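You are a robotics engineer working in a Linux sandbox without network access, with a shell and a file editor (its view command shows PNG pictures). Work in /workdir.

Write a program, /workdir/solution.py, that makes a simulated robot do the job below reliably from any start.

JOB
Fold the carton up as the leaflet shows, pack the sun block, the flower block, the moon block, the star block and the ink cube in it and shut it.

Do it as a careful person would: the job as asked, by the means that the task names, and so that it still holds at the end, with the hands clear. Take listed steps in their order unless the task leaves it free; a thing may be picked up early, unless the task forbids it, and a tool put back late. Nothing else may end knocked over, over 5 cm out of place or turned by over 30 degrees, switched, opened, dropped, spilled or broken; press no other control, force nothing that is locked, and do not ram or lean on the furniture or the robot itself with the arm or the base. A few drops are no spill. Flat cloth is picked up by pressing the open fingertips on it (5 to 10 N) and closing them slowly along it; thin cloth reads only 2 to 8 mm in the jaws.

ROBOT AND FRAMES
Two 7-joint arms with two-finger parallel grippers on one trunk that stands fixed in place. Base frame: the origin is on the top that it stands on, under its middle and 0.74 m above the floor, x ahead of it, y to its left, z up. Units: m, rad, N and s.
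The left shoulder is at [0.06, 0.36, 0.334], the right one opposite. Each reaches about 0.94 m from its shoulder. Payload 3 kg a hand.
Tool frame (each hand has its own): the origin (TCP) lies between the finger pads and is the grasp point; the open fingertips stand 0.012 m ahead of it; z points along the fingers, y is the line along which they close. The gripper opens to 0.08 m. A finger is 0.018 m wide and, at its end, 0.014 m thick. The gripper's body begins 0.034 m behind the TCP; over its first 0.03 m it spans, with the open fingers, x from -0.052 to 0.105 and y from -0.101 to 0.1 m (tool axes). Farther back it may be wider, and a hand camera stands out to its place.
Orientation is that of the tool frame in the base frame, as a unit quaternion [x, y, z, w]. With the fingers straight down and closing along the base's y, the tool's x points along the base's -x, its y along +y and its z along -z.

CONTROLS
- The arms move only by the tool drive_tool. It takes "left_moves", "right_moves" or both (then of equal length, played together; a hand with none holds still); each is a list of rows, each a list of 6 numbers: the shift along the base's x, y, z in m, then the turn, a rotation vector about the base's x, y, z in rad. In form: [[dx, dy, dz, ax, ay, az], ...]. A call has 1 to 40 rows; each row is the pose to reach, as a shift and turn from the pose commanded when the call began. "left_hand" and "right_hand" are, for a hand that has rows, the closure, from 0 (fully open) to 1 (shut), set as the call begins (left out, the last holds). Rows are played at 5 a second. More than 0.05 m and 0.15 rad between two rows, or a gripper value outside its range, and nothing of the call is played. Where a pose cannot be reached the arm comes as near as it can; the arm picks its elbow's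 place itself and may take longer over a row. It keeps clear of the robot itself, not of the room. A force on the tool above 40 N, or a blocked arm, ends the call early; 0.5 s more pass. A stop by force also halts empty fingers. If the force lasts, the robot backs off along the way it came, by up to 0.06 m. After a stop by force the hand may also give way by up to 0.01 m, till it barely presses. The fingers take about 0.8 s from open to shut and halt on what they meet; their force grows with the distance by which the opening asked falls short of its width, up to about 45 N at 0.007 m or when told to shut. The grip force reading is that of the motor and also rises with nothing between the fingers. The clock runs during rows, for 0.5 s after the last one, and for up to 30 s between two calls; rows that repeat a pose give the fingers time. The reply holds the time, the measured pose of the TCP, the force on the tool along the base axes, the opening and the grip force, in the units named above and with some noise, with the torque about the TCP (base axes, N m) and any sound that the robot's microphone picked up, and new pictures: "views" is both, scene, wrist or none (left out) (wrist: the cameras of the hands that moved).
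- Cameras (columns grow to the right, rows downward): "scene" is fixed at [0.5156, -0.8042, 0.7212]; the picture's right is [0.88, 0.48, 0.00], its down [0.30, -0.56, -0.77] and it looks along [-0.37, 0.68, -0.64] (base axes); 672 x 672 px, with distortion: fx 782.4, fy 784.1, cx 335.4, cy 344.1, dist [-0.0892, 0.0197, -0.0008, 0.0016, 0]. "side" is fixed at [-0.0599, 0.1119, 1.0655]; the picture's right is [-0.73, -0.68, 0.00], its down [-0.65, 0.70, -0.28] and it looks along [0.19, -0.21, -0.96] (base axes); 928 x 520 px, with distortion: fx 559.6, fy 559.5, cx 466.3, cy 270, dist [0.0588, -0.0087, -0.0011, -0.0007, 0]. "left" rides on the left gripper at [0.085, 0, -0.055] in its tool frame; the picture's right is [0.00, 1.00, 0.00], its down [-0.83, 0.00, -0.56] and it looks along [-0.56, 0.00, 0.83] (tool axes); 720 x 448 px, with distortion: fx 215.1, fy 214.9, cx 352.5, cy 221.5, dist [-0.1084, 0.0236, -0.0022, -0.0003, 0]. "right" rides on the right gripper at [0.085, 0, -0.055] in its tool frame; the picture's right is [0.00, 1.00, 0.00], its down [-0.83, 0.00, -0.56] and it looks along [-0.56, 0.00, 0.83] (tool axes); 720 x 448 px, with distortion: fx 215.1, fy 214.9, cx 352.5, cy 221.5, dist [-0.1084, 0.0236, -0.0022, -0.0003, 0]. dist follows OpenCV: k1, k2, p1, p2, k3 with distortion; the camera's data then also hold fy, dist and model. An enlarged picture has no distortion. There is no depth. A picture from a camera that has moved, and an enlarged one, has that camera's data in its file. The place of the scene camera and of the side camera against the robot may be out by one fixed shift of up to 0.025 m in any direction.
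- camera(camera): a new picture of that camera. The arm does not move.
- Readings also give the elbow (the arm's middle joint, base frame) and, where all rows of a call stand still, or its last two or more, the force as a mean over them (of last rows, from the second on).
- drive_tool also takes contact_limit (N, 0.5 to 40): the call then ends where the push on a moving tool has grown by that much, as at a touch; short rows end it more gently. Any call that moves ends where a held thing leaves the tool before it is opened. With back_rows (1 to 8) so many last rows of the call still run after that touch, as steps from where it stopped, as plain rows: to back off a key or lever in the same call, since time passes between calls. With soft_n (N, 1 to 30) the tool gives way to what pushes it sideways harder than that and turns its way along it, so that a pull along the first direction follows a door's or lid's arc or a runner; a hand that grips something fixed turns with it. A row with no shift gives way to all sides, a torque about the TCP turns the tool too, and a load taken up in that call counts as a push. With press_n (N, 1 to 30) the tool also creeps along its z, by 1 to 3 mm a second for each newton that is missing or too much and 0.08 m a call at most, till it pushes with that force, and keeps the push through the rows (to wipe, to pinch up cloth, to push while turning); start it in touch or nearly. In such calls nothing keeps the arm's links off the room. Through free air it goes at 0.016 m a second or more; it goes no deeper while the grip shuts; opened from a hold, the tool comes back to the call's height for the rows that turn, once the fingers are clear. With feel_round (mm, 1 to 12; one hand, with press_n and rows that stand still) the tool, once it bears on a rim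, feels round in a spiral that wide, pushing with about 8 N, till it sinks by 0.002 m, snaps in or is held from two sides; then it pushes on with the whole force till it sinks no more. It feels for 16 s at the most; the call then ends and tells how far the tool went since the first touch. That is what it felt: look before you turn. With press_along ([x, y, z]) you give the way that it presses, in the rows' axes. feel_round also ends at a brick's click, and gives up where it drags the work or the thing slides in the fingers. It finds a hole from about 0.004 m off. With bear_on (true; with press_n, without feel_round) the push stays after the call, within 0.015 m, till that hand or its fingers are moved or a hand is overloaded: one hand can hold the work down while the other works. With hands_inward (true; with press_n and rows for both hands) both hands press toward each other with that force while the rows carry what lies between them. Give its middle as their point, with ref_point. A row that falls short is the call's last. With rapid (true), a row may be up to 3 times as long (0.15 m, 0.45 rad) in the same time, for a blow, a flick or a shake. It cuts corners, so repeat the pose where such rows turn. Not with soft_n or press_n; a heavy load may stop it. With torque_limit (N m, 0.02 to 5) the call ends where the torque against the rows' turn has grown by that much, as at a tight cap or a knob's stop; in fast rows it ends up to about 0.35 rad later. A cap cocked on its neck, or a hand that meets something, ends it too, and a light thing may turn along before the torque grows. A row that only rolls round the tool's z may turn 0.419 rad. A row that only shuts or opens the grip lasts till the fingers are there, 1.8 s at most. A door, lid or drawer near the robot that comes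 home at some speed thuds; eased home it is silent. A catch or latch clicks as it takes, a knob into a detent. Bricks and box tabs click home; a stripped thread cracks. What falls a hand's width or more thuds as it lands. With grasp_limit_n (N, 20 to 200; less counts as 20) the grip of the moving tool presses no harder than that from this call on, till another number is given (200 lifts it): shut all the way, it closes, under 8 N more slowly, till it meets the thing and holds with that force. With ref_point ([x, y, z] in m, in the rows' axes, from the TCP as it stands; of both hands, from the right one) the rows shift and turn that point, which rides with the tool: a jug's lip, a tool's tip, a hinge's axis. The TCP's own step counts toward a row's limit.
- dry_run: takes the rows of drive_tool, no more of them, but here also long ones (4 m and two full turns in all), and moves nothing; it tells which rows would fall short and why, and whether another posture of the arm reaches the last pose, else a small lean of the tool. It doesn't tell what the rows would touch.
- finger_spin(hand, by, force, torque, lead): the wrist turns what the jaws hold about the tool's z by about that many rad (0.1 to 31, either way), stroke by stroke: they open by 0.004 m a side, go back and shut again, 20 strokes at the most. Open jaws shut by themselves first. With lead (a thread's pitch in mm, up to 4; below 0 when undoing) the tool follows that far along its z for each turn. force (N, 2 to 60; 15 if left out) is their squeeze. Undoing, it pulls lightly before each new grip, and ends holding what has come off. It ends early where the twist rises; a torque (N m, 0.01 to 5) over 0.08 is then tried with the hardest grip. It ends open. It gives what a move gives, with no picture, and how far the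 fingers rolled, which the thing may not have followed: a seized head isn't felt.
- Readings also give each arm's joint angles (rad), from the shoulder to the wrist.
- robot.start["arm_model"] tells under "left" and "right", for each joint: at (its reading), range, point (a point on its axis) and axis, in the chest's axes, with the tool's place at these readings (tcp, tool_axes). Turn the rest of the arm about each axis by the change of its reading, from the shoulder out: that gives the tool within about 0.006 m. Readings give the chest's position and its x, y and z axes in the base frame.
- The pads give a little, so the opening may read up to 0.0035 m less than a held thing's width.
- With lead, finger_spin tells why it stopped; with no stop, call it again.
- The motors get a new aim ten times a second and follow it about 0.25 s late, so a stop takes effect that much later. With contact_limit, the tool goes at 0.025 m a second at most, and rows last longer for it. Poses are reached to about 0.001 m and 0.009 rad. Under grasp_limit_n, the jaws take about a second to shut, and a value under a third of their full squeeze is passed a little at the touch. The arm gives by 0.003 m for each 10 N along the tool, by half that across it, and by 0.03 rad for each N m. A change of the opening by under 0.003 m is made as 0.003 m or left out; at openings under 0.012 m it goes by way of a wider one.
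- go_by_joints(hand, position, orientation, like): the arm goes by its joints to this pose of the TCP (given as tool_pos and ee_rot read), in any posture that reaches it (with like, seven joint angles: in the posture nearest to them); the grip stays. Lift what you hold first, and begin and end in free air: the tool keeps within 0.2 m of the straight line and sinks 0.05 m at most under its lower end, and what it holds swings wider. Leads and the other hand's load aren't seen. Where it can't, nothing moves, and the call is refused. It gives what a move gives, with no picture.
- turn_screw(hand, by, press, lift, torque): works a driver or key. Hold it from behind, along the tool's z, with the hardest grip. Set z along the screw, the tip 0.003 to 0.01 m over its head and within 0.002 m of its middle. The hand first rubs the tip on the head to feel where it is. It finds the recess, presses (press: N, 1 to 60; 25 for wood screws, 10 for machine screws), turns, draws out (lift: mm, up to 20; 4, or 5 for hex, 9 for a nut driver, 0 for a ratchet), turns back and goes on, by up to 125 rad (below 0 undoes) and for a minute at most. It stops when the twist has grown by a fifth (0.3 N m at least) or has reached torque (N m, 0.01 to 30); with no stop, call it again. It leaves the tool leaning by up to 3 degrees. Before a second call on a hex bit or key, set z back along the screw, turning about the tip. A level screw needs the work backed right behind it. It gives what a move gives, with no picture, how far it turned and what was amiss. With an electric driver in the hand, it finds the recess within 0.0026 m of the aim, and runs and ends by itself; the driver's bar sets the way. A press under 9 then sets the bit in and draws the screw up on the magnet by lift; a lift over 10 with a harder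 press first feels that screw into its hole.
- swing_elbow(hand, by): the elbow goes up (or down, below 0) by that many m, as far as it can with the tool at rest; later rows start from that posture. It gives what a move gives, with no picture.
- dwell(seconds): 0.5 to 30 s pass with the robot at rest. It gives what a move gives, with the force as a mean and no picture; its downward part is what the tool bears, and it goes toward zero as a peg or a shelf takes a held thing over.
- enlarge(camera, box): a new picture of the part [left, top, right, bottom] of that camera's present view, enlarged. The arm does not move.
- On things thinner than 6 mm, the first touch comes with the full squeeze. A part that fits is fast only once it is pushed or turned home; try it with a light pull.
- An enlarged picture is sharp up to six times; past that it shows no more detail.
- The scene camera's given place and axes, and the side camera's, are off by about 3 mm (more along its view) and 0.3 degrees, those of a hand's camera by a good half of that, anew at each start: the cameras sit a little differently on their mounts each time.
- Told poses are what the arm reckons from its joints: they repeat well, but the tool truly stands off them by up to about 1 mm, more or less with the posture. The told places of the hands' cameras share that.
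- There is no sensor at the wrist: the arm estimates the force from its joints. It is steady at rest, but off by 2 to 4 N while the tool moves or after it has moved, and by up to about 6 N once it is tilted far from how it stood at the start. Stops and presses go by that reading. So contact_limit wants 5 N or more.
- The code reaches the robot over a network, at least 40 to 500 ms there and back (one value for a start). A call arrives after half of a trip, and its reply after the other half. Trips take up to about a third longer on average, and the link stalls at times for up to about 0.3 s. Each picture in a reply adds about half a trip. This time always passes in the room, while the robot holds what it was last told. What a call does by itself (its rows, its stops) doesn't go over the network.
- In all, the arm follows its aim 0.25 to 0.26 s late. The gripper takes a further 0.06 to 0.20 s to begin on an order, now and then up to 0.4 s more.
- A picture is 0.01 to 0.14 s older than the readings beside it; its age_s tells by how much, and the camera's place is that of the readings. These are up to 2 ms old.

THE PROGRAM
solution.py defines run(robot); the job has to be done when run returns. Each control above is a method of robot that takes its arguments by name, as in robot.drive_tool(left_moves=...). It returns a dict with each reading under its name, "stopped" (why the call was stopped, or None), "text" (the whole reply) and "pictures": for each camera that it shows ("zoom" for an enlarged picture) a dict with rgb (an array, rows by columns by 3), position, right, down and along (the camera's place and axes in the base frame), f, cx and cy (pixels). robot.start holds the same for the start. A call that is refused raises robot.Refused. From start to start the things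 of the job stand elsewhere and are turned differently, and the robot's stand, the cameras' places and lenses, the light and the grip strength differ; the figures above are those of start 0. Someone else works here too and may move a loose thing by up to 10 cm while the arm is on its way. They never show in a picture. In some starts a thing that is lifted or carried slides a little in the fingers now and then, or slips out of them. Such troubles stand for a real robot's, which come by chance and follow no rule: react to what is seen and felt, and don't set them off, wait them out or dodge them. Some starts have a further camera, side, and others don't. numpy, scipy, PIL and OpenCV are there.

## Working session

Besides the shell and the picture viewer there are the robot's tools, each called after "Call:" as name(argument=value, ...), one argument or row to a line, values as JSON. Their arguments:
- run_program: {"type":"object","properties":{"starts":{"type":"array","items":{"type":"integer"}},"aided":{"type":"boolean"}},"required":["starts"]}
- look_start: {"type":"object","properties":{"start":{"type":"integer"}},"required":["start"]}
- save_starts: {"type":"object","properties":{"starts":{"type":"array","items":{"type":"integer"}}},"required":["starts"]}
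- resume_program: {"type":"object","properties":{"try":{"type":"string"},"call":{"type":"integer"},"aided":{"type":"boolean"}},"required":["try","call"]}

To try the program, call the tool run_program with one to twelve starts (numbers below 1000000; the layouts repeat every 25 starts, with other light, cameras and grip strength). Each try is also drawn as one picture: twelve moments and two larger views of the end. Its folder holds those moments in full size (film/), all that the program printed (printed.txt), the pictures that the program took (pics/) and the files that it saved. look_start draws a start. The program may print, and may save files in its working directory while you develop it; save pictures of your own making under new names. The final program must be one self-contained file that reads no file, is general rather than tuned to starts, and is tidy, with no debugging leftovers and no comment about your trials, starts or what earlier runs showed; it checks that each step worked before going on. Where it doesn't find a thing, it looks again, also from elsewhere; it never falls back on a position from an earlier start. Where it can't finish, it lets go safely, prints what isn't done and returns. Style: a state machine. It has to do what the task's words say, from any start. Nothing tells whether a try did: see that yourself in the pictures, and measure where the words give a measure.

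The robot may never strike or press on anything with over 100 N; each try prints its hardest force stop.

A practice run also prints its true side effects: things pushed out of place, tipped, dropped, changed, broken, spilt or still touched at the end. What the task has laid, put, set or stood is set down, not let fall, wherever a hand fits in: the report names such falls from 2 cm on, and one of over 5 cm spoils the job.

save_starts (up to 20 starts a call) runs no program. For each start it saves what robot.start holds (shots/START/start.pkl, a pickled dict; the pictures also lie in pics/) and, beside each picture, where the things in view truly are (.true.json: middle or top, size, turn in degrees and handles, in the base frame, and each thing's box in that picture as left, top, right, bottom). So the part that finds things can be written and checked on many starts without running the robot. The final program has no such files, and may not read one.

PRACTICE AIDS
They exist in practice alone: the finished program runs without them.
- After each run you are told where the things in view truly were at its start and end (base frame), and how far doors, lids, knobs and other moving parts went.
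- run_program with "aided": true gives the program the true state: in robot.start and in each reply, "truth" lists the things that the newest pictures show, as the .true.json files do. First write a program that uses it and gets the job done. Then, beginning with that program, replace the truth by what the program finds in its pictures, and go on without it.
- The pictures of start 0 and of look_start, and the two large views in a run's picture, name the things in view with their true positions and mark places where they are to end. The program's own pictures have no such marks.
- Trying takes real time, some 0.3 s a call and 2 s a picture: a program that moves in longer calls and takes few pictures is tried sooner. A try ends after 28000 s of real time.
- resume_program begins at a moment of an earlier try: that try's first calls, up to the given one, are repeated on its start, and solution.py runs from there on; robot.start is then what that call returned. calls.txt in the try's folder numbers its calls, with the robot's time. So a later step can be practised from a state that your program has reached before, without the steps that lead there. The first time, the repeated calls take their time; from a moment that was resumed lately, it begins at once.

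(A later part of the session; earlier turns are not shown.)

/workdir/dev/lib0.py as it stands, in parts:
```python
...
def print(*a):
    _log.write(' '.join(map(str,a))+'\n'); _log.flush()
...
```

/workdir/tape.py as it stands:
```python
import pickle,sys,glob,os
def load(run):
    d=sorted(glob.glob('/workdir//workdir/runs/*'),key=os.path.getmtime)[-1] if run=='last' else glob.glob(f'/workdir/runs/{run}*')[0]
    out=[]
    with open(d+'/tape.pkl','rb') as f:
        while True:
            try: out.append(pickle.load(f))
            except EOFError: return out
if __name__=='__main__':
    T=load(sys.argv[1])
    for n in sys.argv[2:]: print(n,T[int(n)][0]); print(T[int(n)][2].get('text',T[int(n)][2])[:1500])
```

```bash
cd /workdir; cat dev/replay.py dev/fake.py dev/kin.py dev/aik.py dev/rob.py dev/box.py; cat mont.py
```

```text
# ---- practice only: record replies, replay the first calls of an earlier try ----
import pickle as _pk, os as _os, traceback as _tb
_inner=run
class _Tape:
    def __init__(s,robot):
        s._r=robot; s._n=0; s.Refused=robot.Refused; s._old=[]; s._f=open('tape.pkl','wb')
        if _RESUME:
            with open(_RESUME[0],'rb') as f:
                s._old=[_pk.load(f) for _ in range(_RESUME[1]+1)]
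            s.start=s._unpack(s._old[0][2]); _pk.dump(s._old[0],s._f)
        else:
            s.start=robot.start; _pk.dump(('start',{},s._pack(robot.start)),s._f)
    def _pack(s,o):
        o=dict(o)
        if o.get('pictures'): o['pictures']={k:{**c,'rgb':cv2.imencode('.png',c['rgb'])[1].tobytes()} for k,c in o['pictures'].items()}
        return o
    def _unpack(s,o):
        o=dict(o)
        if o.get('pictures'): o['pictures']={k:{**c,'rgb':cv2.imdecode(np.frombuffer(c['rgb'],'u1'),1)} for k,c in o['pictures'].items()}
        return o
    def __getattr__(s,name):
        def call(**kw):
            s._n+=1
            if s._n<len(s._old):
                e=s._old[s._n]; _pk.dump(e,s._f); s._f.flush()
                if e[0]!=name: print('REPLAY MISMATCH',s._n,e[0],name); raise SystemExit
                for k in ('left_moves','right_moves'):
                    if (k in kw)!=(k in e[1]) or k in kw and np.abs(np.array(kw[k][-1])-e[1][k][-1]).max()>3e-4: print('REPLAY DIFFERS',s._n,k)
                if s._n==len(s._old)-1: print('=== live from here')
                if 'refused' in e[2]: raise s.Refused(e[2]['refused'])
                return s._unpack(e[2])
            try: o=getattr(s._r,name)(**kw)
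            except s.Refused as x:
                _pk.dump((name,kw,{'refused':str(x)}),s._f); s._f.flush(); raise
            _pk.dump((name,kw,s._pack(o)),s._f); s._f.flush(); return o
        return call
def run(robot):
    try: _inner(_Tape(robot))
    except SystemExit: pass
    except Exception: print(_tb.format_exc())
"kinematic stand-in for the robot: checks clearances of solution.py offline"
import sys,os; sys.path.insert(0,'/workdir'); sys.path.insert(0,'/workdir/dev')
from box import *
from tape import load
class Refused(Exception): pass
def arm(h,q,w):
    S=spheres('right',q,w)
    if h=='left': S[:,1]*=-1
    return S
class Fake:
    Refused=Refused
    def __init__(s,o,n,foot=0.42):
        s.start=o; s.q={h:toq('right',np.array(o[h+'_joint angles'])) for h in ('left','right')}; s.w={h:o[h+'_opening'] for h in s.q}; s.n=n; s.foot=foot; s.t=o['t']
    def tcp(s,h):
        F=fk('right',s.q[h])[8]; M=MY if h=='left' else np.eye(3); return M@F[:3,3],M@F[:3,:3]@M
    def reply(s,text=''):
        o={'t':round(s.t,1),'stopped':None,'text':text,'pictures':{},'truth':[]}
        for h in s.q:
            p,R=s.tcp(h); o.update({h+'_tool_pos':list(p),h+'_ee_rot':list(Rot.from_matrix(R).as_quat()),h+'_wrist_force':[0,0,0],h+'_ft_torque':[0,0,0],h+'_opening':s.w[h],h+'_grasp_force':0,h+'_joint angles':list(toj('right',s.q[h]))})
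        return o
    def margins(s,moved):
        S={h:arm(h,s.q[h],s.w[h]) for h in s.q}; c={}
        d,i,j=dist(S['left'],S['right']); c[f'arms']=(d,f'L{S["left"][i,4]:.0f}R{S["right"][j,4]:.0f}')
        for h in moved:
            A=S[h]; L=A[:,4]; m=A[L>=2]; q=s.q[h]; l=np.minimum(q-LO,HI-q); t=A[(L>=3)&(L<9)]
            c[h[0]+' mast']=(dist(m,MAST)[0],''); c[h[0]+' own']=(min(dist(A[L>=6],A[L<=2])[0],dist(A[L==5],A[L<=1])[0],dist(A[L>=8],A[L==5])[0]+0.02),'')
            c[h[0]+' leaf']=(leaf(m[:,:3],m[:,3],s.foot,y1=0.2)+0.01,''); c[h[0]+' table']=((t[:,2]-t[:,3]).min()+0.012,''); c[h[0]+' lim']=(l.min()*0.3,f'J{l.argmin()+1}')
        return c
    def solve(s,h,p,R):
        M=MY if h=='left' else np.eye(3); q,ok=ik('right',M@p,M@R@M,s.q[h],lim=False); s.q[h]=q; return ok
    def report(s,cs,moved,what):
        bad=[]
        for k in cs[0]:
            i=int(np.argmin([c[k][0] for c in cs])); d,x=cs[i][k]
            if d<0.022: bad.append(f'{k} {d*1000:.0f}{x}@{i}/{len(cs)}')
        if bad or '-v' in sys.argv: print(s.n,what,' '.join(f'{h[0]}={np.round(s.tcp(h)[0]*1000).astype(int).tolist()} q={toj("right",s.q[h]).round(1).tolist()}' for h in moved).replace(', ',','),'|','; '.join(bad))
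    def drive_tool(s,**kw):
        s.n+=1; moved=[h for h in s.q if h+'_moves' in kw]; P={h:s.tcp(h) for h in moved}; cs=[]
        for h in moved:
            if h+'_hand' in kw: s.w[h]=0.08*(1-kw[h+'_hand'])
        for i in range(len(kw[moved[0]+'_moves'])):
            for h in moved:
                r=np.array(kw[h+'_moves'][i])
                if not s.solve(h,P[h][0]+r[:3],Rot.from_rotvec(r[3:]).as_matrix()@P[h][1]): print(s.n,'IK fails',h,i)
            cs.append(s.margins(moved)); s.t+=0.2
        s.t+=0.6; s.report(cs,moved,''); return s.reply()
    def go_by_joints(s,hand,position,orientation,like=None):
        s.n+=1; M=MY if hand=='left' else np.eye(3); Q=aik('right',M@np.array(position),M@Rot.from_quat(orientation).as_matrix()@M,720)
        ref=s.q[hand] if like is None else toq('right',np.array(like)); q=Q[np.linalg.norm(Q-ref,axis=1).argmin()]; q0=s.q[hand]; cs=[]
        for t in np.linspace(0,1,16): s.q[hand]=q0+(q-q0)*t; cs.append(s.margins([hand]))
        s.report(cs,[hand],'joints'); return s.reply()
    def __getattr__(s,name):
        def call(**kw):
            s.n+=1; o=s.reply(); o['pictures']={kw.get('camera','x'):{},'zoom':{}}; s.t+=kw.get('seconds',0); return o
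        return call
if __name__=='__main__':
    src=open('/workdir/solution.py').read(); os.makedirs('/tmp/fk',exist_ok=True); os.chdir('/tmp/fk'); g={}; exec(compile(src,'solution.py','exec'),g)
    if g['_RESUME']:
        T=load(g['_RESUME'][0].split('/')[-2][:3]); n=g['_RESUME'][1]; o=[e[2] for e in T[:n+1] if 'left_tool_pos' in e[2]][-1]
    else: n=0; o=dict(load(sys.argv[1])[0][2]); o['pictures']={}
    g['_Tape']._pack=lambda s,o:{}
    g['run'](Fake(o,n)); L=open('log.txt').read().split('=== live')[-1]
    print('\n'.join(l for l in L.split('\n') if 'gap' in l or 'REPLAY' in l)); print(L[L.find('Traceback'):] if 'Traceback' in L else 'end')
import numpy as np, cv2
from scipy.spatial.transform import Rotation as Rot
np.set_printoptions(precision=3,suppress=True,linewidth=200)
def unit(v):
    v=np.asarray(v,float); return v/np.linalg.norm(v)
def rot(axis,deg): return Rot.from_rotvec(unit(axis)*np.radians(deg)).as_matrix()
def frame(z,x):
    z=unit(z); x=unit(np.asarray(x,float)-z*(z@x)); return np.c_[x,np.cross(z,x),z]
UP=np.array([0,0,1.])
def down(az,lean=0,lean_az=None):
    a=np.radians(az); R=frame([0,0,-1],[np.cos(a),np.sin(a),0])
    if lean:
        b=np.radians(az if lean_az is None else lean_az); R=rot([-np.sin(b),np.cos(b),0],lean)@R
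    return R
DH=[(0,0.333,0),(0,0,-90),(0,0.316,90),(0.0825,0,90),(-0.0825,0.384,-90),(0,0,90),(0.088,0,90)]
LO=np.array([-2.862,-1.728,-2.862,-3.037,-2.862,0.0175,-2.862]); HI=np.array([2.862,1.728,2.862,-0.105,2.862,3.717,2.862])
BASE={'left':np.array([0.06,0.36,0.001]),'right':np.array([0.06,-0.36,0.001])}
def toq(h,j):
    s=-1 if h=='left' else 1
    return np.array([s*j[0],j[1],s*j[2],-j[3],J5*s*j[4],np.pi-j[5],s*j[6]+np.pi/4])
def toj(h,q):
    s=-1 if h=='left' else 1
    return np.array([s*q[0],q[1],s*q[2],-q[3],J5*s*q[4],np.pi-q[5],s*(q[6]-np.pi/4)])
J5=1
_F=[]
for a,d,al in DH:
    c,s=np.cos(np.radians(al)),np.sin(np.radians(al))
    _F.append(np.array([[1,0,0,a],[0,c,-s,-s*d],[0,s,c,c*d],[0,0,0,1.]]))
_T=np.eye(4); _T[:3,:3]=rot(UP,135); _T[2,3]=0.207
def fk(h,q):
    T=np.eye(4); T[:3,3]=BASE[h]; out=[T]
    for i in range(7):
        c,s=np.cos(q[i]),np.sin(q[i])
        T=T@_F[i]@np.array([[c,-s,0,0],[s,c,0,0],[0,0,1,0],[0,0,0,1.]]); out.append(T)
    out.append(T@_T); return out
def rv(R):
    v=np.array([R[2,1]-R[1,2],R[0,2]-R[2,0],R[1,0]-R[0,1]])/2; s=np.linalg.norm(v); c=(np.trace(R)-1)/2
    return v*np.arctan2(s,c)/s if s>1e-9 else v
def jac(F):
    z=np.array([T[:3,2] for T in F[1:8]]); p=np.array([T[:3,3] for T in F[1:8]])
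    return np.r_[np.cross(z,F[8][:3,3]-p).T,z.T]
def ik(h,p,R,q,it=60,lim=True):
    q=q.copy()
    for k in range(it):
        F=fk(h,q); e=np.r_[p-F[8][:3,3],rv(R@F[8][:3,:3].T)]
        if np.linalg.norm(e)<1e-5: return q,True
        J=jac(F); d=J.T@np.linalg.solve(J@J.T+1e-4*np.eye(6),e)
        q=q+d*min(1,0.4/np.abs(d).max())
        if lim: q=np.clip(q,LO,HI)
    return q,np.linalg.norm(e)<1e-3
def cap(a,b,r,r2=None):
    a,b=np.array(a,float),np.array(b,float); n=max(1,int(np.ceil(np.linalg.norm(b-a)/(0.6*r)))); r2=r if r2 is None else r2
    return [[*(a+(b-a)*k/n),r+(r2-r)*k/n] for k in range(n+1)]
def box(x,y,z,r):
    g=[np.linspace(a+r,b-r,max(1,int(np.ceil((b-a-2*r)/r))+1)) if b-a>2*r else [(a+b)/2] for a,b in (x,y,z)]
    return [[i,j,k,r*1.1] for i in g[0] for j in g[1] for k in g[2]]
SPH=[cap((0,0,0.03),(0,0,0.1),0.072,0.062)+cap((-0.1,0.04,0.03),(-0.1,-0.04,0.03),0.055)+cap((-0.05,0.03,0.04),(-0.05,-0.03,0.04),0.055),
 cap((0,0,-0.17),(0,-0.02,-0.09),0.057)+cap((0,-0.02,-0.09),(0,-0.075,0),0.057)+cap((0,-0.075,0),(0,-0.03,0),0.057),
 cap((0,0,0.03),(0,0,0.075),0.057)+cap((0,0,0.075),(0,-0.09,0.02),0.057)+cap((0,-0.09,0.02),(0,-0.17,0),0.057),
 cap((0,0,-0.11),(0.02,0.01,-0.06),0.057)+cap((0.02,0.01,-0.06),(0.0825,0.056,0),0.057),
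 cap((0,0,0.057),(-0.06,0.06,0.015),0.057)+cap((-0.06,0.06,0.015),(-0.0825,0.11,0),0.057)+cap((0,0,0.057),(0,0,0.02),0.057),
 cap((0,0,-0.25),(0,0.01,-0.2),0.057)+cap((0,0.03,-0.18),(0,0.085,-0.09),0.045,0.035)+cap((0,0.085,-0.09),(0,0.08,0),0.035,0.05)+cap((0,0.08,0),(0,0.05,0),0.048),
 cap((0,0,0.008),(0.088,0.01,0),0.05,0.046)+cap((0.088,0.038,0),(0.088,-0.03,0),0.046),
 cap((0,0,0.06),(0,0,0.1),0.045)+cap((0.02,0.02,0.08),(0.045,0.045,0.085),0.026),
 box((-0.022,0.022),(-0.102,0.102),(-0.1,-0.034),0.02)+cap((0,-0.07,-0.1),(0,0.07,-0.1),0.028)+box((-0.054,-0.022),(-0.02,0.02),(-0.09,-0.04),0.015)+[[0.085,0,-0.055,0.022]]+cap((0.085,0,-0.06),(0.03,0,-0.11),0.008)]
SPH=[np.array(s) for s in SPH]
def fingers(w): return np.array(sum([cap((0,s*(w/2+0.007),0.004),(0,s*(w/2+0.015),-0.034),0.009,0.012) for s in (1,-1)],[]))
def spheres(h,q,w=0.0):
    F=fk(h,q); out=[]
    for i,(T,S) in enumerate(zip(F+[F[8]],SPH+[fingers(w)])): out.append(np.c_[S[:,:3]@T[:3,:3].T+T[:3,3],S[:,3],np.full(len(S),i)])
    return np.vstack(out)
MAST=np.array(cap((0,0,0.01),(0,0,0.05),0.048)+cap((-0.09,0.012,0.093),(0.06,0.012,0.093),0.017)+cap((-0.09,-0.012,0.093),(0.06,-0.012,0.093),0.017)+cap((-0.003,0,0.1),(-0.175,0,0.9),0.018))
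def dist(A,B):
    D=np.linalg.norm(A[:,None,:3]-B[None,:,:3],axis=2)-A[:,None,3]-B[None,:,3]
    i,j=np.unravel_index(D.argmin(),D.shape); return D[i,j],i,j
def project(c,P):
    d=np.asarray(P)-np.array(c['position']); z=d@np.array(c['along']); x=d@np.array(c['right'])/z; y=d@np.array(c['down'])/z
    if 'dist' in c:
        k1,k2,p1,p2,k3=c['dist']; r2=x*x+y*y; g=1+k1*r2+k2*r2**2+k3*r2**3
        x,y=x*g+2*p1*x*y+p2*(r2+2*x*x), y*g+p1*(r2+2*y*y)+2*p2*x*y
    return c['cx']+c['f']*x, c['cy']+c.get('fy',c['f'])*y, z

def family(h,p,R,n=14,seed=0):
    "postures along the self-motion that reach the pose (elbow-up ones)"
    az=np.arctan2(*(p-BASE[h])[1::-1]); out=[]
    for q3 in np.linspace(-1.5,1.5,7):
      for q7 in (-2,0.8,2.6):
        q,ok=ik(h,p,R,np.array([az-q3*0.7,0.3,q3,-2.4,0,2.6,q7]),it=40)
        if not ok or any(np.abs(q-x).max()<0.25 for x in out): continue
        out.append(q)
        for sg in (1,-1):
            x=q.copy(); prev=None
            for k in range(60):
                N=np.linalg.svd(jac(fk(h,x)))[2][-1]
                N=N*sg if prev is None else N*np.sign(N@prev); prev=N
                x,ok=ik(h,p,R,x+0.2*N,it=8,lim=False)
                if not ok or (x<LO).any() or (x>HI).any() or any(np.abs(x-y).max()<0.06 for y in out): break
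                out.append(x)
    return out
def leaflet(S,foot=0.31,y0=-0.5,y1=0.1):
    "clearance to a board that leans back 30 deg from x=foot"
    d=(foot-S[:,0])*0.866+S[:,2]*0.5; s=(S[:,0]-foot)*0.5+S[:,2]*0.866
    ds=np.maximum(s-0.306,0); dy=np.maximum(np.maximum(y0-S[:,1],S[:,1]-y1),0)
    out=np.sqrt(np.maximum(d,0)**2+ds**2+dy**2); out=np.where((d<0)&(ds==0)&(dy==0),d,np.where(d<0,np.hypot(ds,dy),out))
    return (out-S[:,3]).min()
def solo(h,q,w=0,foot=0.31):
    S=spheres(h,q,w); L=S[:,4]; o='left' if h=='right' else 'right'
    m=S[L>=2]
    c=dict(mast=dist(m,MAST)[0],own=min(dist(S[L>=6],S[L<=2])[0],dist(S[L==5],S[L<=1])[0]),wrist=dist(S[L>=8],S[L==5])[0]+0.02,leaf=leaflet(m,foot),table=(S[(L>=3)&(L<9),2]-S[(L>=3)&(L<9),3]).min()+0.01,
           lim=min((q-LO).min(),(HI-q).min())*0.2,obase=dist(m,np.array([[*BASE[o][:2],z,0.075] for z in (0.03,0.1,0.17,0.25,0.33)]))[0])
    return S,c
def best(h,p,R,w=0,foot=0.31,top=12):
    r=[(min(c.values()),q,S,c) for q in family(h,p,R) for S,c in [solo(h,q,w,foot)]]
    r.sort(key=lambda x:-x[0]); return r[:top]
def fmt(c): return ' '.join(f'{k}={v*1000:.0f}' for k,v in c.items() if v<0.04)
def pair(L,Rr,foot=0.31,show=True):
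    A=best('left',*L,foot=foot,top=25); B=best('right',*Rr,foot=foot,top=25); res=None
    for a in A:
        for b in B:
            if res and min(a[0],b[0],0.05)<res[0]-0.002: continue
            d,i,j=dist(a[2],b[2]); sc=min(a[0],b[0],d,0.05)+0.05*min(d,0.05)+0.01*(a[0]+b[0])
            if not res or sc>res[0]: res=(sc,d,int(a[2][i,4]),int(b[2][j,4]),a,b)
    if show:
        if res: print(f'  score {res[0]*1000:.0f} arms={res[1]*1000:.0f}(L{res[2]},R{res[3]}) L[{fmt(res[4][3])}] R[{fmt(res[5][3])}]',np.round(toj('left',res[4][1]),2).tolist(),np.round(toj('right',res[5][1]),2).tolist())
        else: print('  none',len(A),len(B))
    return res
from kin import *
from kin import _F,_T
def Rz(q):
    c,s=np.cos(q),np.sin(q); T=np.zeros(np.shape(q)+(4,4)); T[...,0,0]=c;T[...,1,1]=c;T[...,0,1]=-s;T[...,1,0]=s;T[...,2,2]=1;T[...,3,3]=1; return T
def inv(T):
    o=np.zeros_like(T); R=np.swapaxes(T[...,:3,:3],-1,-2); o[...,:3,:3]=R; o[...,:3,3]=-(R@T[...,:3,3,None])[...,0]; o[...,3,3]=1; return o
L24=np.hypot(0.316,0.0825); L46=np.hypot(0.384,0.0825); A0=np.arctan2(0.316,0.0825)+np.arctan2(0.384,0.0825)
def aik(h,p,R,n=72):
    E=np.eye(4); E[:3,:3]=R; E[:3,3]=p-BASE[h]
    q7=np.linspace(LO[6],HI[6],n); T6=E@inv(_T)@inv(_F[6]@Rz(q7))
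    S=np.array([0,0,0.333]); v=S-T6[:,:3,3]; d=np.linalg.norm(v,axis=1)
    c=(L24**2+L46**2-d*d)/(2*L24*L46); ok=np.abs(c)<1; q4=np.arccos(np.clip(c,-1,1))+A0-2*np.pi
    s5=(inv(_F[2]@_F[3]@Rz(q4)@_F[4])@np.array([0,0,0,1.]))[:,:3]
    s6=np.einsum('nij,ni->nj',T6[:,:3,:3],v); r=np.hypot(s6[:,0],s6[:,1]); ph=np.arctan2(s6[:,0],s6[:,1])
    c=s5[:,2]/r; ok&=np.abs(c)<1; out=[]
    for sg in (1,-1):
        q6=(ph+sg*np.arccos(np.clip(c,-1,1))+1.3)%(2*np.pi)-1.3
        T5=T6@inv(_F[5]@Rz(q6)); s=np.einsum('nij,ni->nj',T5[:,:3,:3],v)
        q5=(np.arctan2(s5[:,1],s5[:,0])-np.arctan2(s[:,1],s[:,0])+np.pi)%(2*np.pi)-np.pi
        M=(T5@inv(_F[3]@Rz(q4)@_F[4]@Rz(q5)))[:,:3,:3]
        for s2 in (1,-1):
            q2=s2*np.arccos(np.clip(M[:,2,2],-1,1)); q1=np.arctan2(s2*M[:,1,2],s2*M[:,0,2]); q3=np.arctan2(s2*M[:,2,1],-s2*M[:,2,0])
            Q=np.c_[q1,q2,q3,q4,q5,q6,q7]; out.append(Q[ok&(Q>LO).all(1)&(Q<HI).all(1)])
    return np.vstack(out)
def fks(h,Q):
    T=np.tile(np.eye(4),(len(Q),1,1)); T[:,:3,3]=BASE[h]; out=[T]
    for i in range(7): T=T@_F[i]@Rz(Q[:,i]); out.append(T)
    out.append(T@_T); return out
def sph(h,Q,w=0):
    F=fks(h,Q); P=[];r=[];L=[]
    for i,(T,S) in enumerate(zip(F+[F[8]],SPH+[fingers(w)])):
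        P.append(np.einsum('nij,kj->nki',T[:,:3,:3],S[:,:3])+T[:,None,:3,3]); r.append(S[:,3]); L+=[i]*len(S)
    return np.concatenate(P,1).astype('f4'),np.concatenate(r).astype('f4'),np.array(L)
def dd(A,ra,B,rb):
    D=(A*A).sum(-1)[...,:,None]+(B*B).sum(-1)[...,None,:]-2*A@np.swapaxes(B,-1,-2)
    return (np.sqrt(np.maximum(D,0))-ra[:,None]-rb[None,:]).min((-1,-2))
def leaf(P,r,foot,y0=-0.5,y1=0.1):
    d=(foot-P[...,0])*0.866+P[...,2]*0.5; s=(P[...,0]-foot)*0.5+P[...,2]*0.866
    e=np.hypot(np.maximum(s-0.306,0),np.maximum(np.maximum(y0-P[...,1],P[...,1]-y1),0))
    return (np.where(e>0,np.hypot(np.maximum(d,0),e),d)-r).min(-1)
MY=np.diag([1,-1,1.])
def post(h,p,R,w=0,foot=0.31,n=72,nat=True):
    mir=h=='left'
    if mir: p=MY@p; R=MY@R@MY
    Q=aik('right',p,R,n)
    if nat: Q=Q[(np.abs(Q[:,2])<0.9)&(np.abs(Q[:,4])<1.2)]
    if not len(Q): return None
    P,r,L=sph('right',Q,w)
    if mir: P[...,1]*=-1
    m=L>=2; o='left' if h=='right' else 'right'
    OB=np.array([[*BASE[o][:2],z] for z in (0.03,0.1,0.17,0.25,0.33)],'f4'); t=(L>=3)&(L<9)
    c=dict(mast=dd(P[:,m],r[m],MAST[:,:3].astype('f4'),MAST[:,3]),own=np.minimum(dd(P[:,L>=6],r[L>=6],P[:,L<=2],r[L<=2]),dd(P[:,L==5],r[L==5],P[:,L<=1],r[L<=1])),
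      wrist=dd(P[:,L>=8],r[L>=8],P[:,L==5],r[L==5])+0.02,leaf=leaf(P[:,m],r[m],foot)+0.01,table=(P[:,t,2]-r[t]).min(1)+0.01,lim=np.minimum(Q-LO,HI-Q).min(1)*0.2+0.01,obase=dd(P[:,m],r[m],OB,np.full(5,0.072)))
    s=np.min(list(c.values()),0); i=np.argsort(-s)
    return dict(s=s[i],Q=Q[i],P=P[i],r=r,L=L,c={k:v[i] for k,v in c.items()})
def why(a,i): return ' '.join(f'{k}={v[i]*1000:.0f}' for k,v in a['c'].items() if v[i]<0.035)
def pair2(Lp,Rp,foot=0.31,show=True,top=14):
    A=post('left',*Lp,foot=foot); B=post('right',*Rp,foot=foot)
    if A is None or B is None:
        if show: print('  none',A is None,B is None)
        return -1
    def sub(a):
        k=np.where(a['s']>=min(a['s'][0],0.02)-0.005)[0]; k=k[np.argsort(a['Q'][k,2])]; return k[np.unique(np.linspace(0,len(k)-1,top).astype(int))]
    ia,ib=sub(A),sub(B); ma=A['L']>=2; mb=B['L']>=1
    D=dd(A['P'][ia][:,None,ma],A['r'][ma],B['P'][ib][None,:,mb],B['r'][mb])
    sc=np.minimum(np.minimum(D,A['s'][ia,None]),B['s'][None,ib]); i,j=np.unravel_index((np.minimum(sc,0.04)-0.002*(np.abs(A['Q'][ia,2])[:,None]+np.abs(B['Q'][ib,2])[None])).argmax(),sc.shape)
    if show: print(f"  score {sc[i,j]*1000:.0f} arms={D[i,j]*1000:.0f} L[{why(A,ia[i])}] R[{why(B,ib[j])}]",np.round(toj('right',A['Q'][ia[i]]),2).tolist(),np.round(toj('right',B['Q'][ib[j]]),2).tolist())
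    return sc[i,j]
if __name__=='__main__':
    p=np.array([0.3,-0.1,0.03]); R=down(195,10); Q=aik('right',p,R); F=fks('right',Q)[8]; print(len(Q),np.abs(F[:,:3,3]-p).max(),np.abs(F[:,:3,:3]-R).max())
    import sys
    xs=np.arange(0.0,0.42,0.03)
    for h,az,lean,la in (('right',180,0,0),('right',270,0,0),('right',90,0,0),('right',0,0,0),('right',180,20,45),('right',270,20,270),('left',90,0,0),('left',270,0,0)):
        print(h,az,lean,la); print('      '+' '.join(f'{x*100:4.0f}' for x in xs))
        for y in np.arange(0.06,-0.37,-0.04):
            row=[]
            for x in xs:
                a=post(h,np.array([x,y,0.03]),down(az,lean,la),foot=1,n=48); row.append('   .' if a is None or a['s'][0]<0 else f"{min(a['s'][0],0.099)*1000:4.0f}")
            print(f'{y*100:5.0f} '+' '.join(row))
from box import *
_cache={}
def nat(h,p,R,w=0,foot=0.43,j3=(-0.25,0.0,0.35)):
    "postures at several elbow swivels"
    a=post(h,p,R,w,foot,n=200)
    if a is None: return None
    k=[]
    for t in j3:
        d=np.abs(a['Q'][:,2]-t)+(a['Q'][:,1]<-0.9)*9; i=d.argmin()
        if d[i]<0.2: k.append(i)
    if len(k)<2: return None
    return dict(s=a['s'][k],Q=a['Q'][k],P=a['P'][k],r=a['r'],L=a['L'],c={n:v[k] for n,v in a['c'].items()})
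def two(A,B):
    if A is None or B is None: return -0.099
    ma=A['L']>=2; mb=B['L']>=1
    D=dd(A['P'][:,None,ma],A['r'][ma],B['P'][None,:,mb],B['r'][mb])
    return min(np.median(D),np.median(A['s']),np.median(B['s']))
def ear(B,s,e,phi,az,lean=0,la=0,r=42):
    a=np.radians(phi); d=np.array([-s*np.sin(a),e*np.cos(a)]); n=np.array([s*np.cos(a),e*np.sin(a)])
    p=np.array([s*84,e*68])+r*d+13*n
    return B.pose((*p,32),az,(0,0),lean,la)
from aik import *
TIP=0.0131
class Box:
    def __init__(s,x,y,yaw): s.o=np.array([x,y,0.]); s.yaw=yaw; s.C=rot(UP,yaw)
    def W(s,u,v,z): return s.o+s.C@np.array([u,v,z])*0.001
    def pose(s,uvz,az,pt=(0,0),lean=0,lean_az=None):
        R=down(s.yaw+az,lean,None if lean_az is None else s.yaw+lean_az)
        return (s.W(*uvz)-R@np.array([pt[0]*0.001,pt[1]*0.001,TIP]),R)
def chk(jl,jr,wl=0,wr=0):
    A=spheres('right',toq('right',np.array(jl)),wl); A[:,1]*=-1; B=spheres('right',toq('right',np.array(jr)),wr); d,i,j=dist(A,B); print(f'{d*1000:.0f} L{A[i,4]:.0f} R{B[j,4]:.0f}',A[i,:3],B[j,:3], 'mast',dist(A[A[:,4]>1],MAST)[0].round(3))
import sys,cv2,numpy as np,glob,os
def mont(files,out='v/m.png',cols=3,w=660):
    ims=[]
    for f in files:
        im=cv2.imread(f); im=cv2.resize(im,(w,int(im.shape[0]*w/im.shape[1])),interpolation=cv2.INTER_AREA)
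        im=(255*(im/255.)**0.75).astype('u1')
        cv2.putText(im,os.path.basename(f)[:-4],(5,20),0,0.6,(0,255,255),2); ims.append(im)
    rows=[]
    for i in range(0,len(ims),cols):
        r=ims[i:i+cols]; H=max(x.shape[0] for x in r); R=np.zeros((H,w*cols,3),'u1')
        for j,x in enumerate(r): R[:x.shape[0],j*w:(j+1)*w]=x
        rows.append(R)
    cv2.imwrite(out,np.vstack(rows))
if __name__=='__main__':
    run=sys.argv[1]
    d=sorted(glob.glob('runs/*'),key=os.path.getmtime)[-1] if run=='last' else glob.glob(f'runs/{run}*')[0]
    cols=int(sys.argv[2]); w=int(sys.argv[3]); fs=[]
    for p in sys.argv[4:]: fs+=sorted(glob.glob(f'{d}/pics/*{p}*.png')+glob.glob(f'{d}/*{p}*.png'))
    print(d,len(fs)); mont(fs,cols=cols,w=w)
```

View /workdir/v/leaf.png

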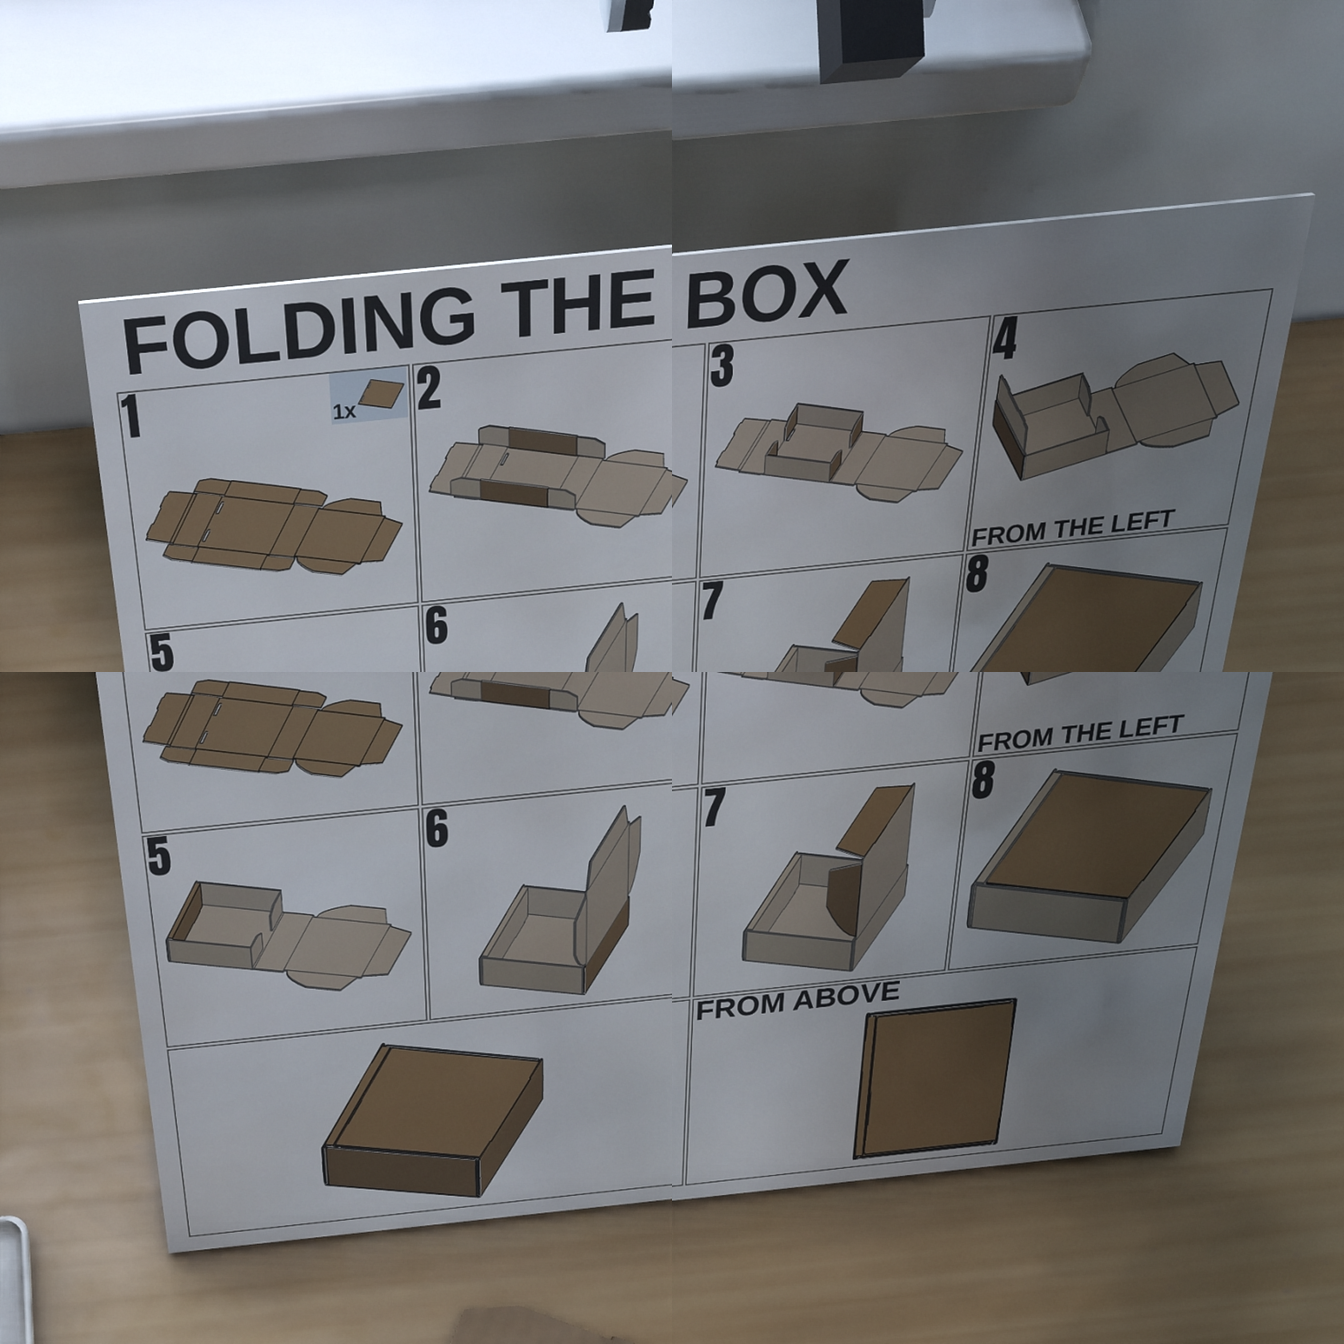

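```bash
cd /workdir; ls runs/040_start20 runs/040_start20/pics | head -100; tail -30 runs/040_start20/calls.txt | cut -c1-200; cat runs/040_start20/printed.txt | tail -30 | cut -c1-600
```

```text
runs/040_start20:
calls.txt
film
film.png
log.txt
pics
printed.txt
solution.py
tape.pkl

runs/040_start20/pics:
190_zoom.json
190_zoom.png
195_zoom.json
195_zoom.png
197_zoom.json
197_zoom.png
199_zoom.json
199_zoom.png
201_zoom.json
201_zoom.png
203_scene.json
203_scene.png
131 280.9 s enlarge
132 282.5 s drive_tool
133 282.6 s enlarge
134 284.1 s drive_tool
135 285.9 s drive_tool
136 287.3 s drive_tool
137 287.4 s enlarge
138 288.9 s drive_tool
139 289.0 s enlarge
140 290.5 s drive_tool
141 290.6 s enlarge
142 291.9 s drive_tool
143 292.1 s enlarge
144 294.3 s drive_tool
145 294.5 s enlarge
146 296.6 s drive_tool
147 297.8 s drive_tool
148 297.9 s enlarge
149 300.4 s drive_tool
150 302.2 s drive_tool
151 303.6 s drive_tool
152 303.8 s enlarge
153 305.3 s drive_tool
154 305.4 s enlarge
155 306.9 s drive_tool
156 307.1 s enlarge
157 308.0 s drive_tool
158 308.1 s enlarge
159 311.4 s drive_tool
160 311.5 s camera
```

View /workdir/runs/040_start20/film.png

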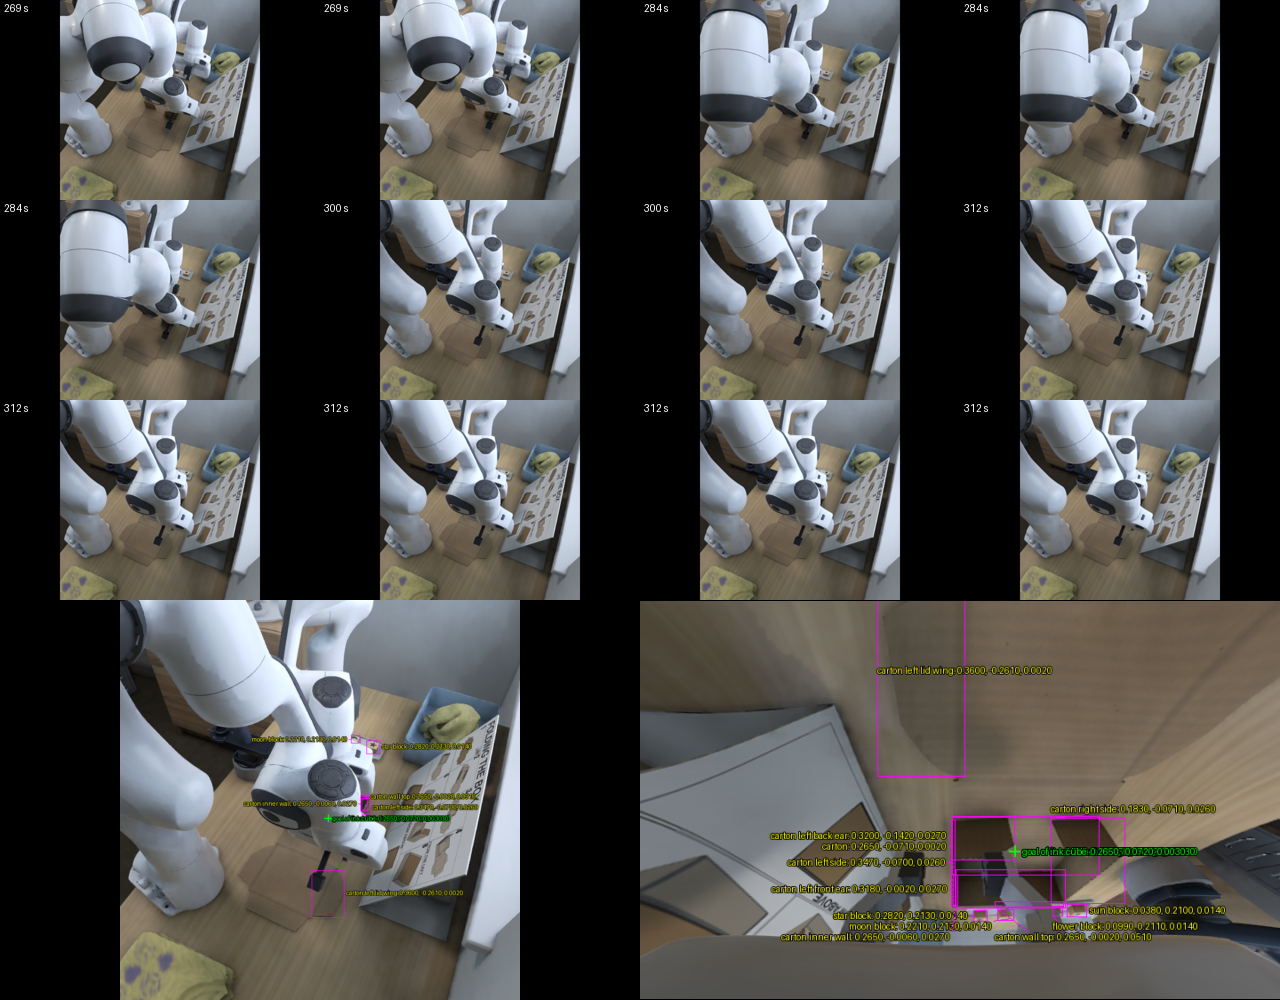

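```bash
cd /workdir; cat dev/t4.py; cat dev/t5.py; grep -n "carton" runs/040_start20/log.txt | tail -3 | cut -c1-400; python3 - <<'E'
import json
t=json.load(open('shots/20/pics/000_scene.true.json'))
for x in (t if isinstance(t,list) else t.get('things',t)): print({k:v for k,v in x.items() if k!='box'} if isinstance(x,dict) else x)
E
```

```text
from rob import *
import sys,time
B=Box(*map(float,sys.argv[1:4]))
ORI=[(az,l,la) for az in range(0,360,45) for l,la in [(0,0)]+[(20,a) for a in range(0,360,45)]]
def study(name,wh,s,e,holders):
    hh='left' if wh=='right' else 'right'
    W={o:[nat(wh,*ear(B,s,e,p,*o)) for p in (0,70,145)] for o in ORI}
    for hn,Hs in holders.items():
        res=[]
        for hz,H in Hs:
            if H is None or np.median(H['s'])<0.015: continue
            for o,w in W.items():
                if any(x is None or np.median(x['s'])<0.01 for x in w): continue
                sc=[two(x,H) if wh=='left' else two(H,x) for x in w]; res.append((round(min(sc)*1000)-0.1*o[1],hz,o,[round(x*1000) for x in sc]))
        res.sort(key=lambda x:-x[0]); print(name,wh,hn,[r[1:] for r in res[:3]],flush=True)
def H(h,uvz,azs=(0,90,180,270)): return [(az,nat(h,*B.pose(uvz,az))) for az in azs]
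RH={"lid":H("right",(-40,170,3)),"lid2":H("right",(-50,150,3)),"back":H("right",(0,110,3))}
LH={'flap':H('left',(0,-150,3))}
study('near-front','left',1,-1,RH); study('far-front','left',-1,-1,RH)
study('far-back','right',-1,1,LH); study('near-back','right',1,1,LH)
import sys; sys.path.insert(0,'/workdir')
from box import *
from tape import load
T=load(sys.argv[1]); prev=T[0][2]
for n,(name,kw,o) in enumerate(T):
    if name=='drive_tool':
        for h in ('left','right'):
            if h+'_moves' not in kw: continue
            q=toq('right',np.array(prev[h+'_joint angles'])); q0=q.copy(); F=fk('right',q)[8]; M=MY if h=='left' else np.eye(3); sg=-1 if h=='left' else 1
            q1=toq('right',np.array(o[h+'_joint angles'])); F1=fk('right',q1)[8]
            rows=np.array(kw[h+'_moves']); 
            for r in rows:
                q,ok=ik('right',F[:3,3]+M@r[:3],Rot.from_rotvec(sg*M@r[3:]).as_matrix()@F[:3,:3],q)
            if np.abs(q1-q0).max()>0.15: print(n,h[0],len(rows),'from',toj('right',q0).round(2),'real',toj('right',q1).round(2),'pinv-real',(toj('right',q)-toj('right',q1)).round(2))
    if 'left_tool_pos' in o: prev=o
286:   carton [0.265, -0.07, 0.002] -180.0 0 {'ls': 88.8, 'lfe': 90.5, 'lbe': 82.3, 'rs': 88.8, 'rfe': 90.5, 'fw': 90.3, 'wt': 80.9, 'iw': 98.1}
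289:   carton [0.265, -0.07, 0.002] -180.0 0 {'ls': 88.9, 'lfe': 90.8, 'lbe': 82.3, 'rs': 88.9, 'rfe': 90.8, 'fw': 90.5, 'wt': 83.6, 'iw': 95.5}
292:   carton [0.265, -0.071, 0.002] -180.0 0 {'ls': 88.9, 'lfe': 89.6, 'lbe': 82.3, 'rs': 88.9, 'rfe': 89.6, 'fw': 89.4, 'wt': 84.0, 'iw': 95.1}
{'name': 'carton', 'centre': [0.244, -0.093, 0.002], 'size': [0.163, 0.143, 0.003], 'yaw': -165.0, 'tilt': 0, 'foot_top_z': [0.0, 0.003]}
{'name': 'sun block', 'centre': [0.041, 0.163, 0.014], 'size': [0.03, 0.03, 0.02], 'yaw': -95.0, 'tilt': 0, 'foot_top_z': [0.004, 0.024]}
{'name': 'carton inside', 'top': [0.245, -0.095, 0.003], 'size': [0.136, 0.106], 'yaw': -165.0}
{'name': 'flower block', 'centre': [0.102, 0.158, 0.014], 'size': [0.03, 0.03, 0.02], 'yaw': -95.0, 'tilt': 0, 'foot_top_z': [0.004, 0.024]}
{'name': 'moon block', 'centre': [0.223, 0.149, 0.014], 'size': [0.03, 0.03, 0.02], 'yaw': -95.0, 'tilt': 0, 'foot_top_z': [0.004, 0.024]}
{'name': 'star block', 'centre': [0.284, 0.144, 0.014], 'size': [0.03, 0.03, 0.02], 'yaw': -95.0, 'tilt': 0, 'foot_top_z': [0.004, 0.024]}
{'name': 'ink cube', 'centre': [0.162, 0.153, 0.014], 'size': [0.031, 0.031, 0.02], 'yaw': -95.0, 'tilt': 0, 'foot_top_z': [0.004, 0.024]}
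{'name': 'box folding leaflet', 'centre': [0.515, -0.046, 0.133], 'size': [0.42, 0.193, 0.265], 'yaw': -88.0, 'tilt': 0, 'foot_top_z': [0.0, 0.265]}
{'name': 'yellow t-shirt', 'centre': [0.481, 0.35, 0.036], 'corners': [[0.38, 0.4, 0.008], [0.528, 0.232, 0.012], [0.58, 0.315, 0.006], [0.41, 0.449, 0.008]], 'top_z': 0.115, 'own_corners': [[0.402, 0.345, 0.005], [0.474, 0.353, 0.005], [0.53, 0.251, 0.005], [0.426, 0.426, 0.005]], 'lies_open': 0.2, 'neck': [0.565, 0.327, 0.009]}
{'name': 'blue basket', 'centre': [0.478, 0.34, 0.04], 'size': [0.29, 0.22, 0.08], 'yaw': -90.0, 'tilt': 0, 'foot_top_z': [0.0, 0.08]}
{'name': 'carton left side', 'centre': [0.347, -0.066, 0.002], 'moves': 'turns', 'axis': [0.26, -0.97, 0.0], 'pivot': [0.323, -0.072, 0.002], 'now': -0.0, 'shut_open': [90.0, 0.0]}
{'name': 'carton left front ear', 'centre': [0.322, 0.028, 0.002], 'handles': [[0.306, 0.047, 0.002]], 'moves': 'turns', 'axis': [0.97, 0.26, 0.0], 'pivot': [0.33, 0.0, 0.002], 'now': -0.0, 'shut_open': [90.0, 0.0]}
{'name': 'carton left back ear', 'centre': [0.371, -0.159, 0.002], 'handles': [[0.367, -0.181, 0.002]], 'moves': 'turns', 'axis': [-0.97, -0.26, 0.0], 'pivot': [0.365, -0.132, 0.002], 'now': 0.0, 'shut_open': [90.0, 0.0]}
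{'name': 'order tray', 'centre': [0.162, 0.153, 0.005], 'size': [0.31, 0.075, 0.01], 'yaw': -5.0, 'tilt': 0, 'foot_top_z': [0.0, 0.01]}
```

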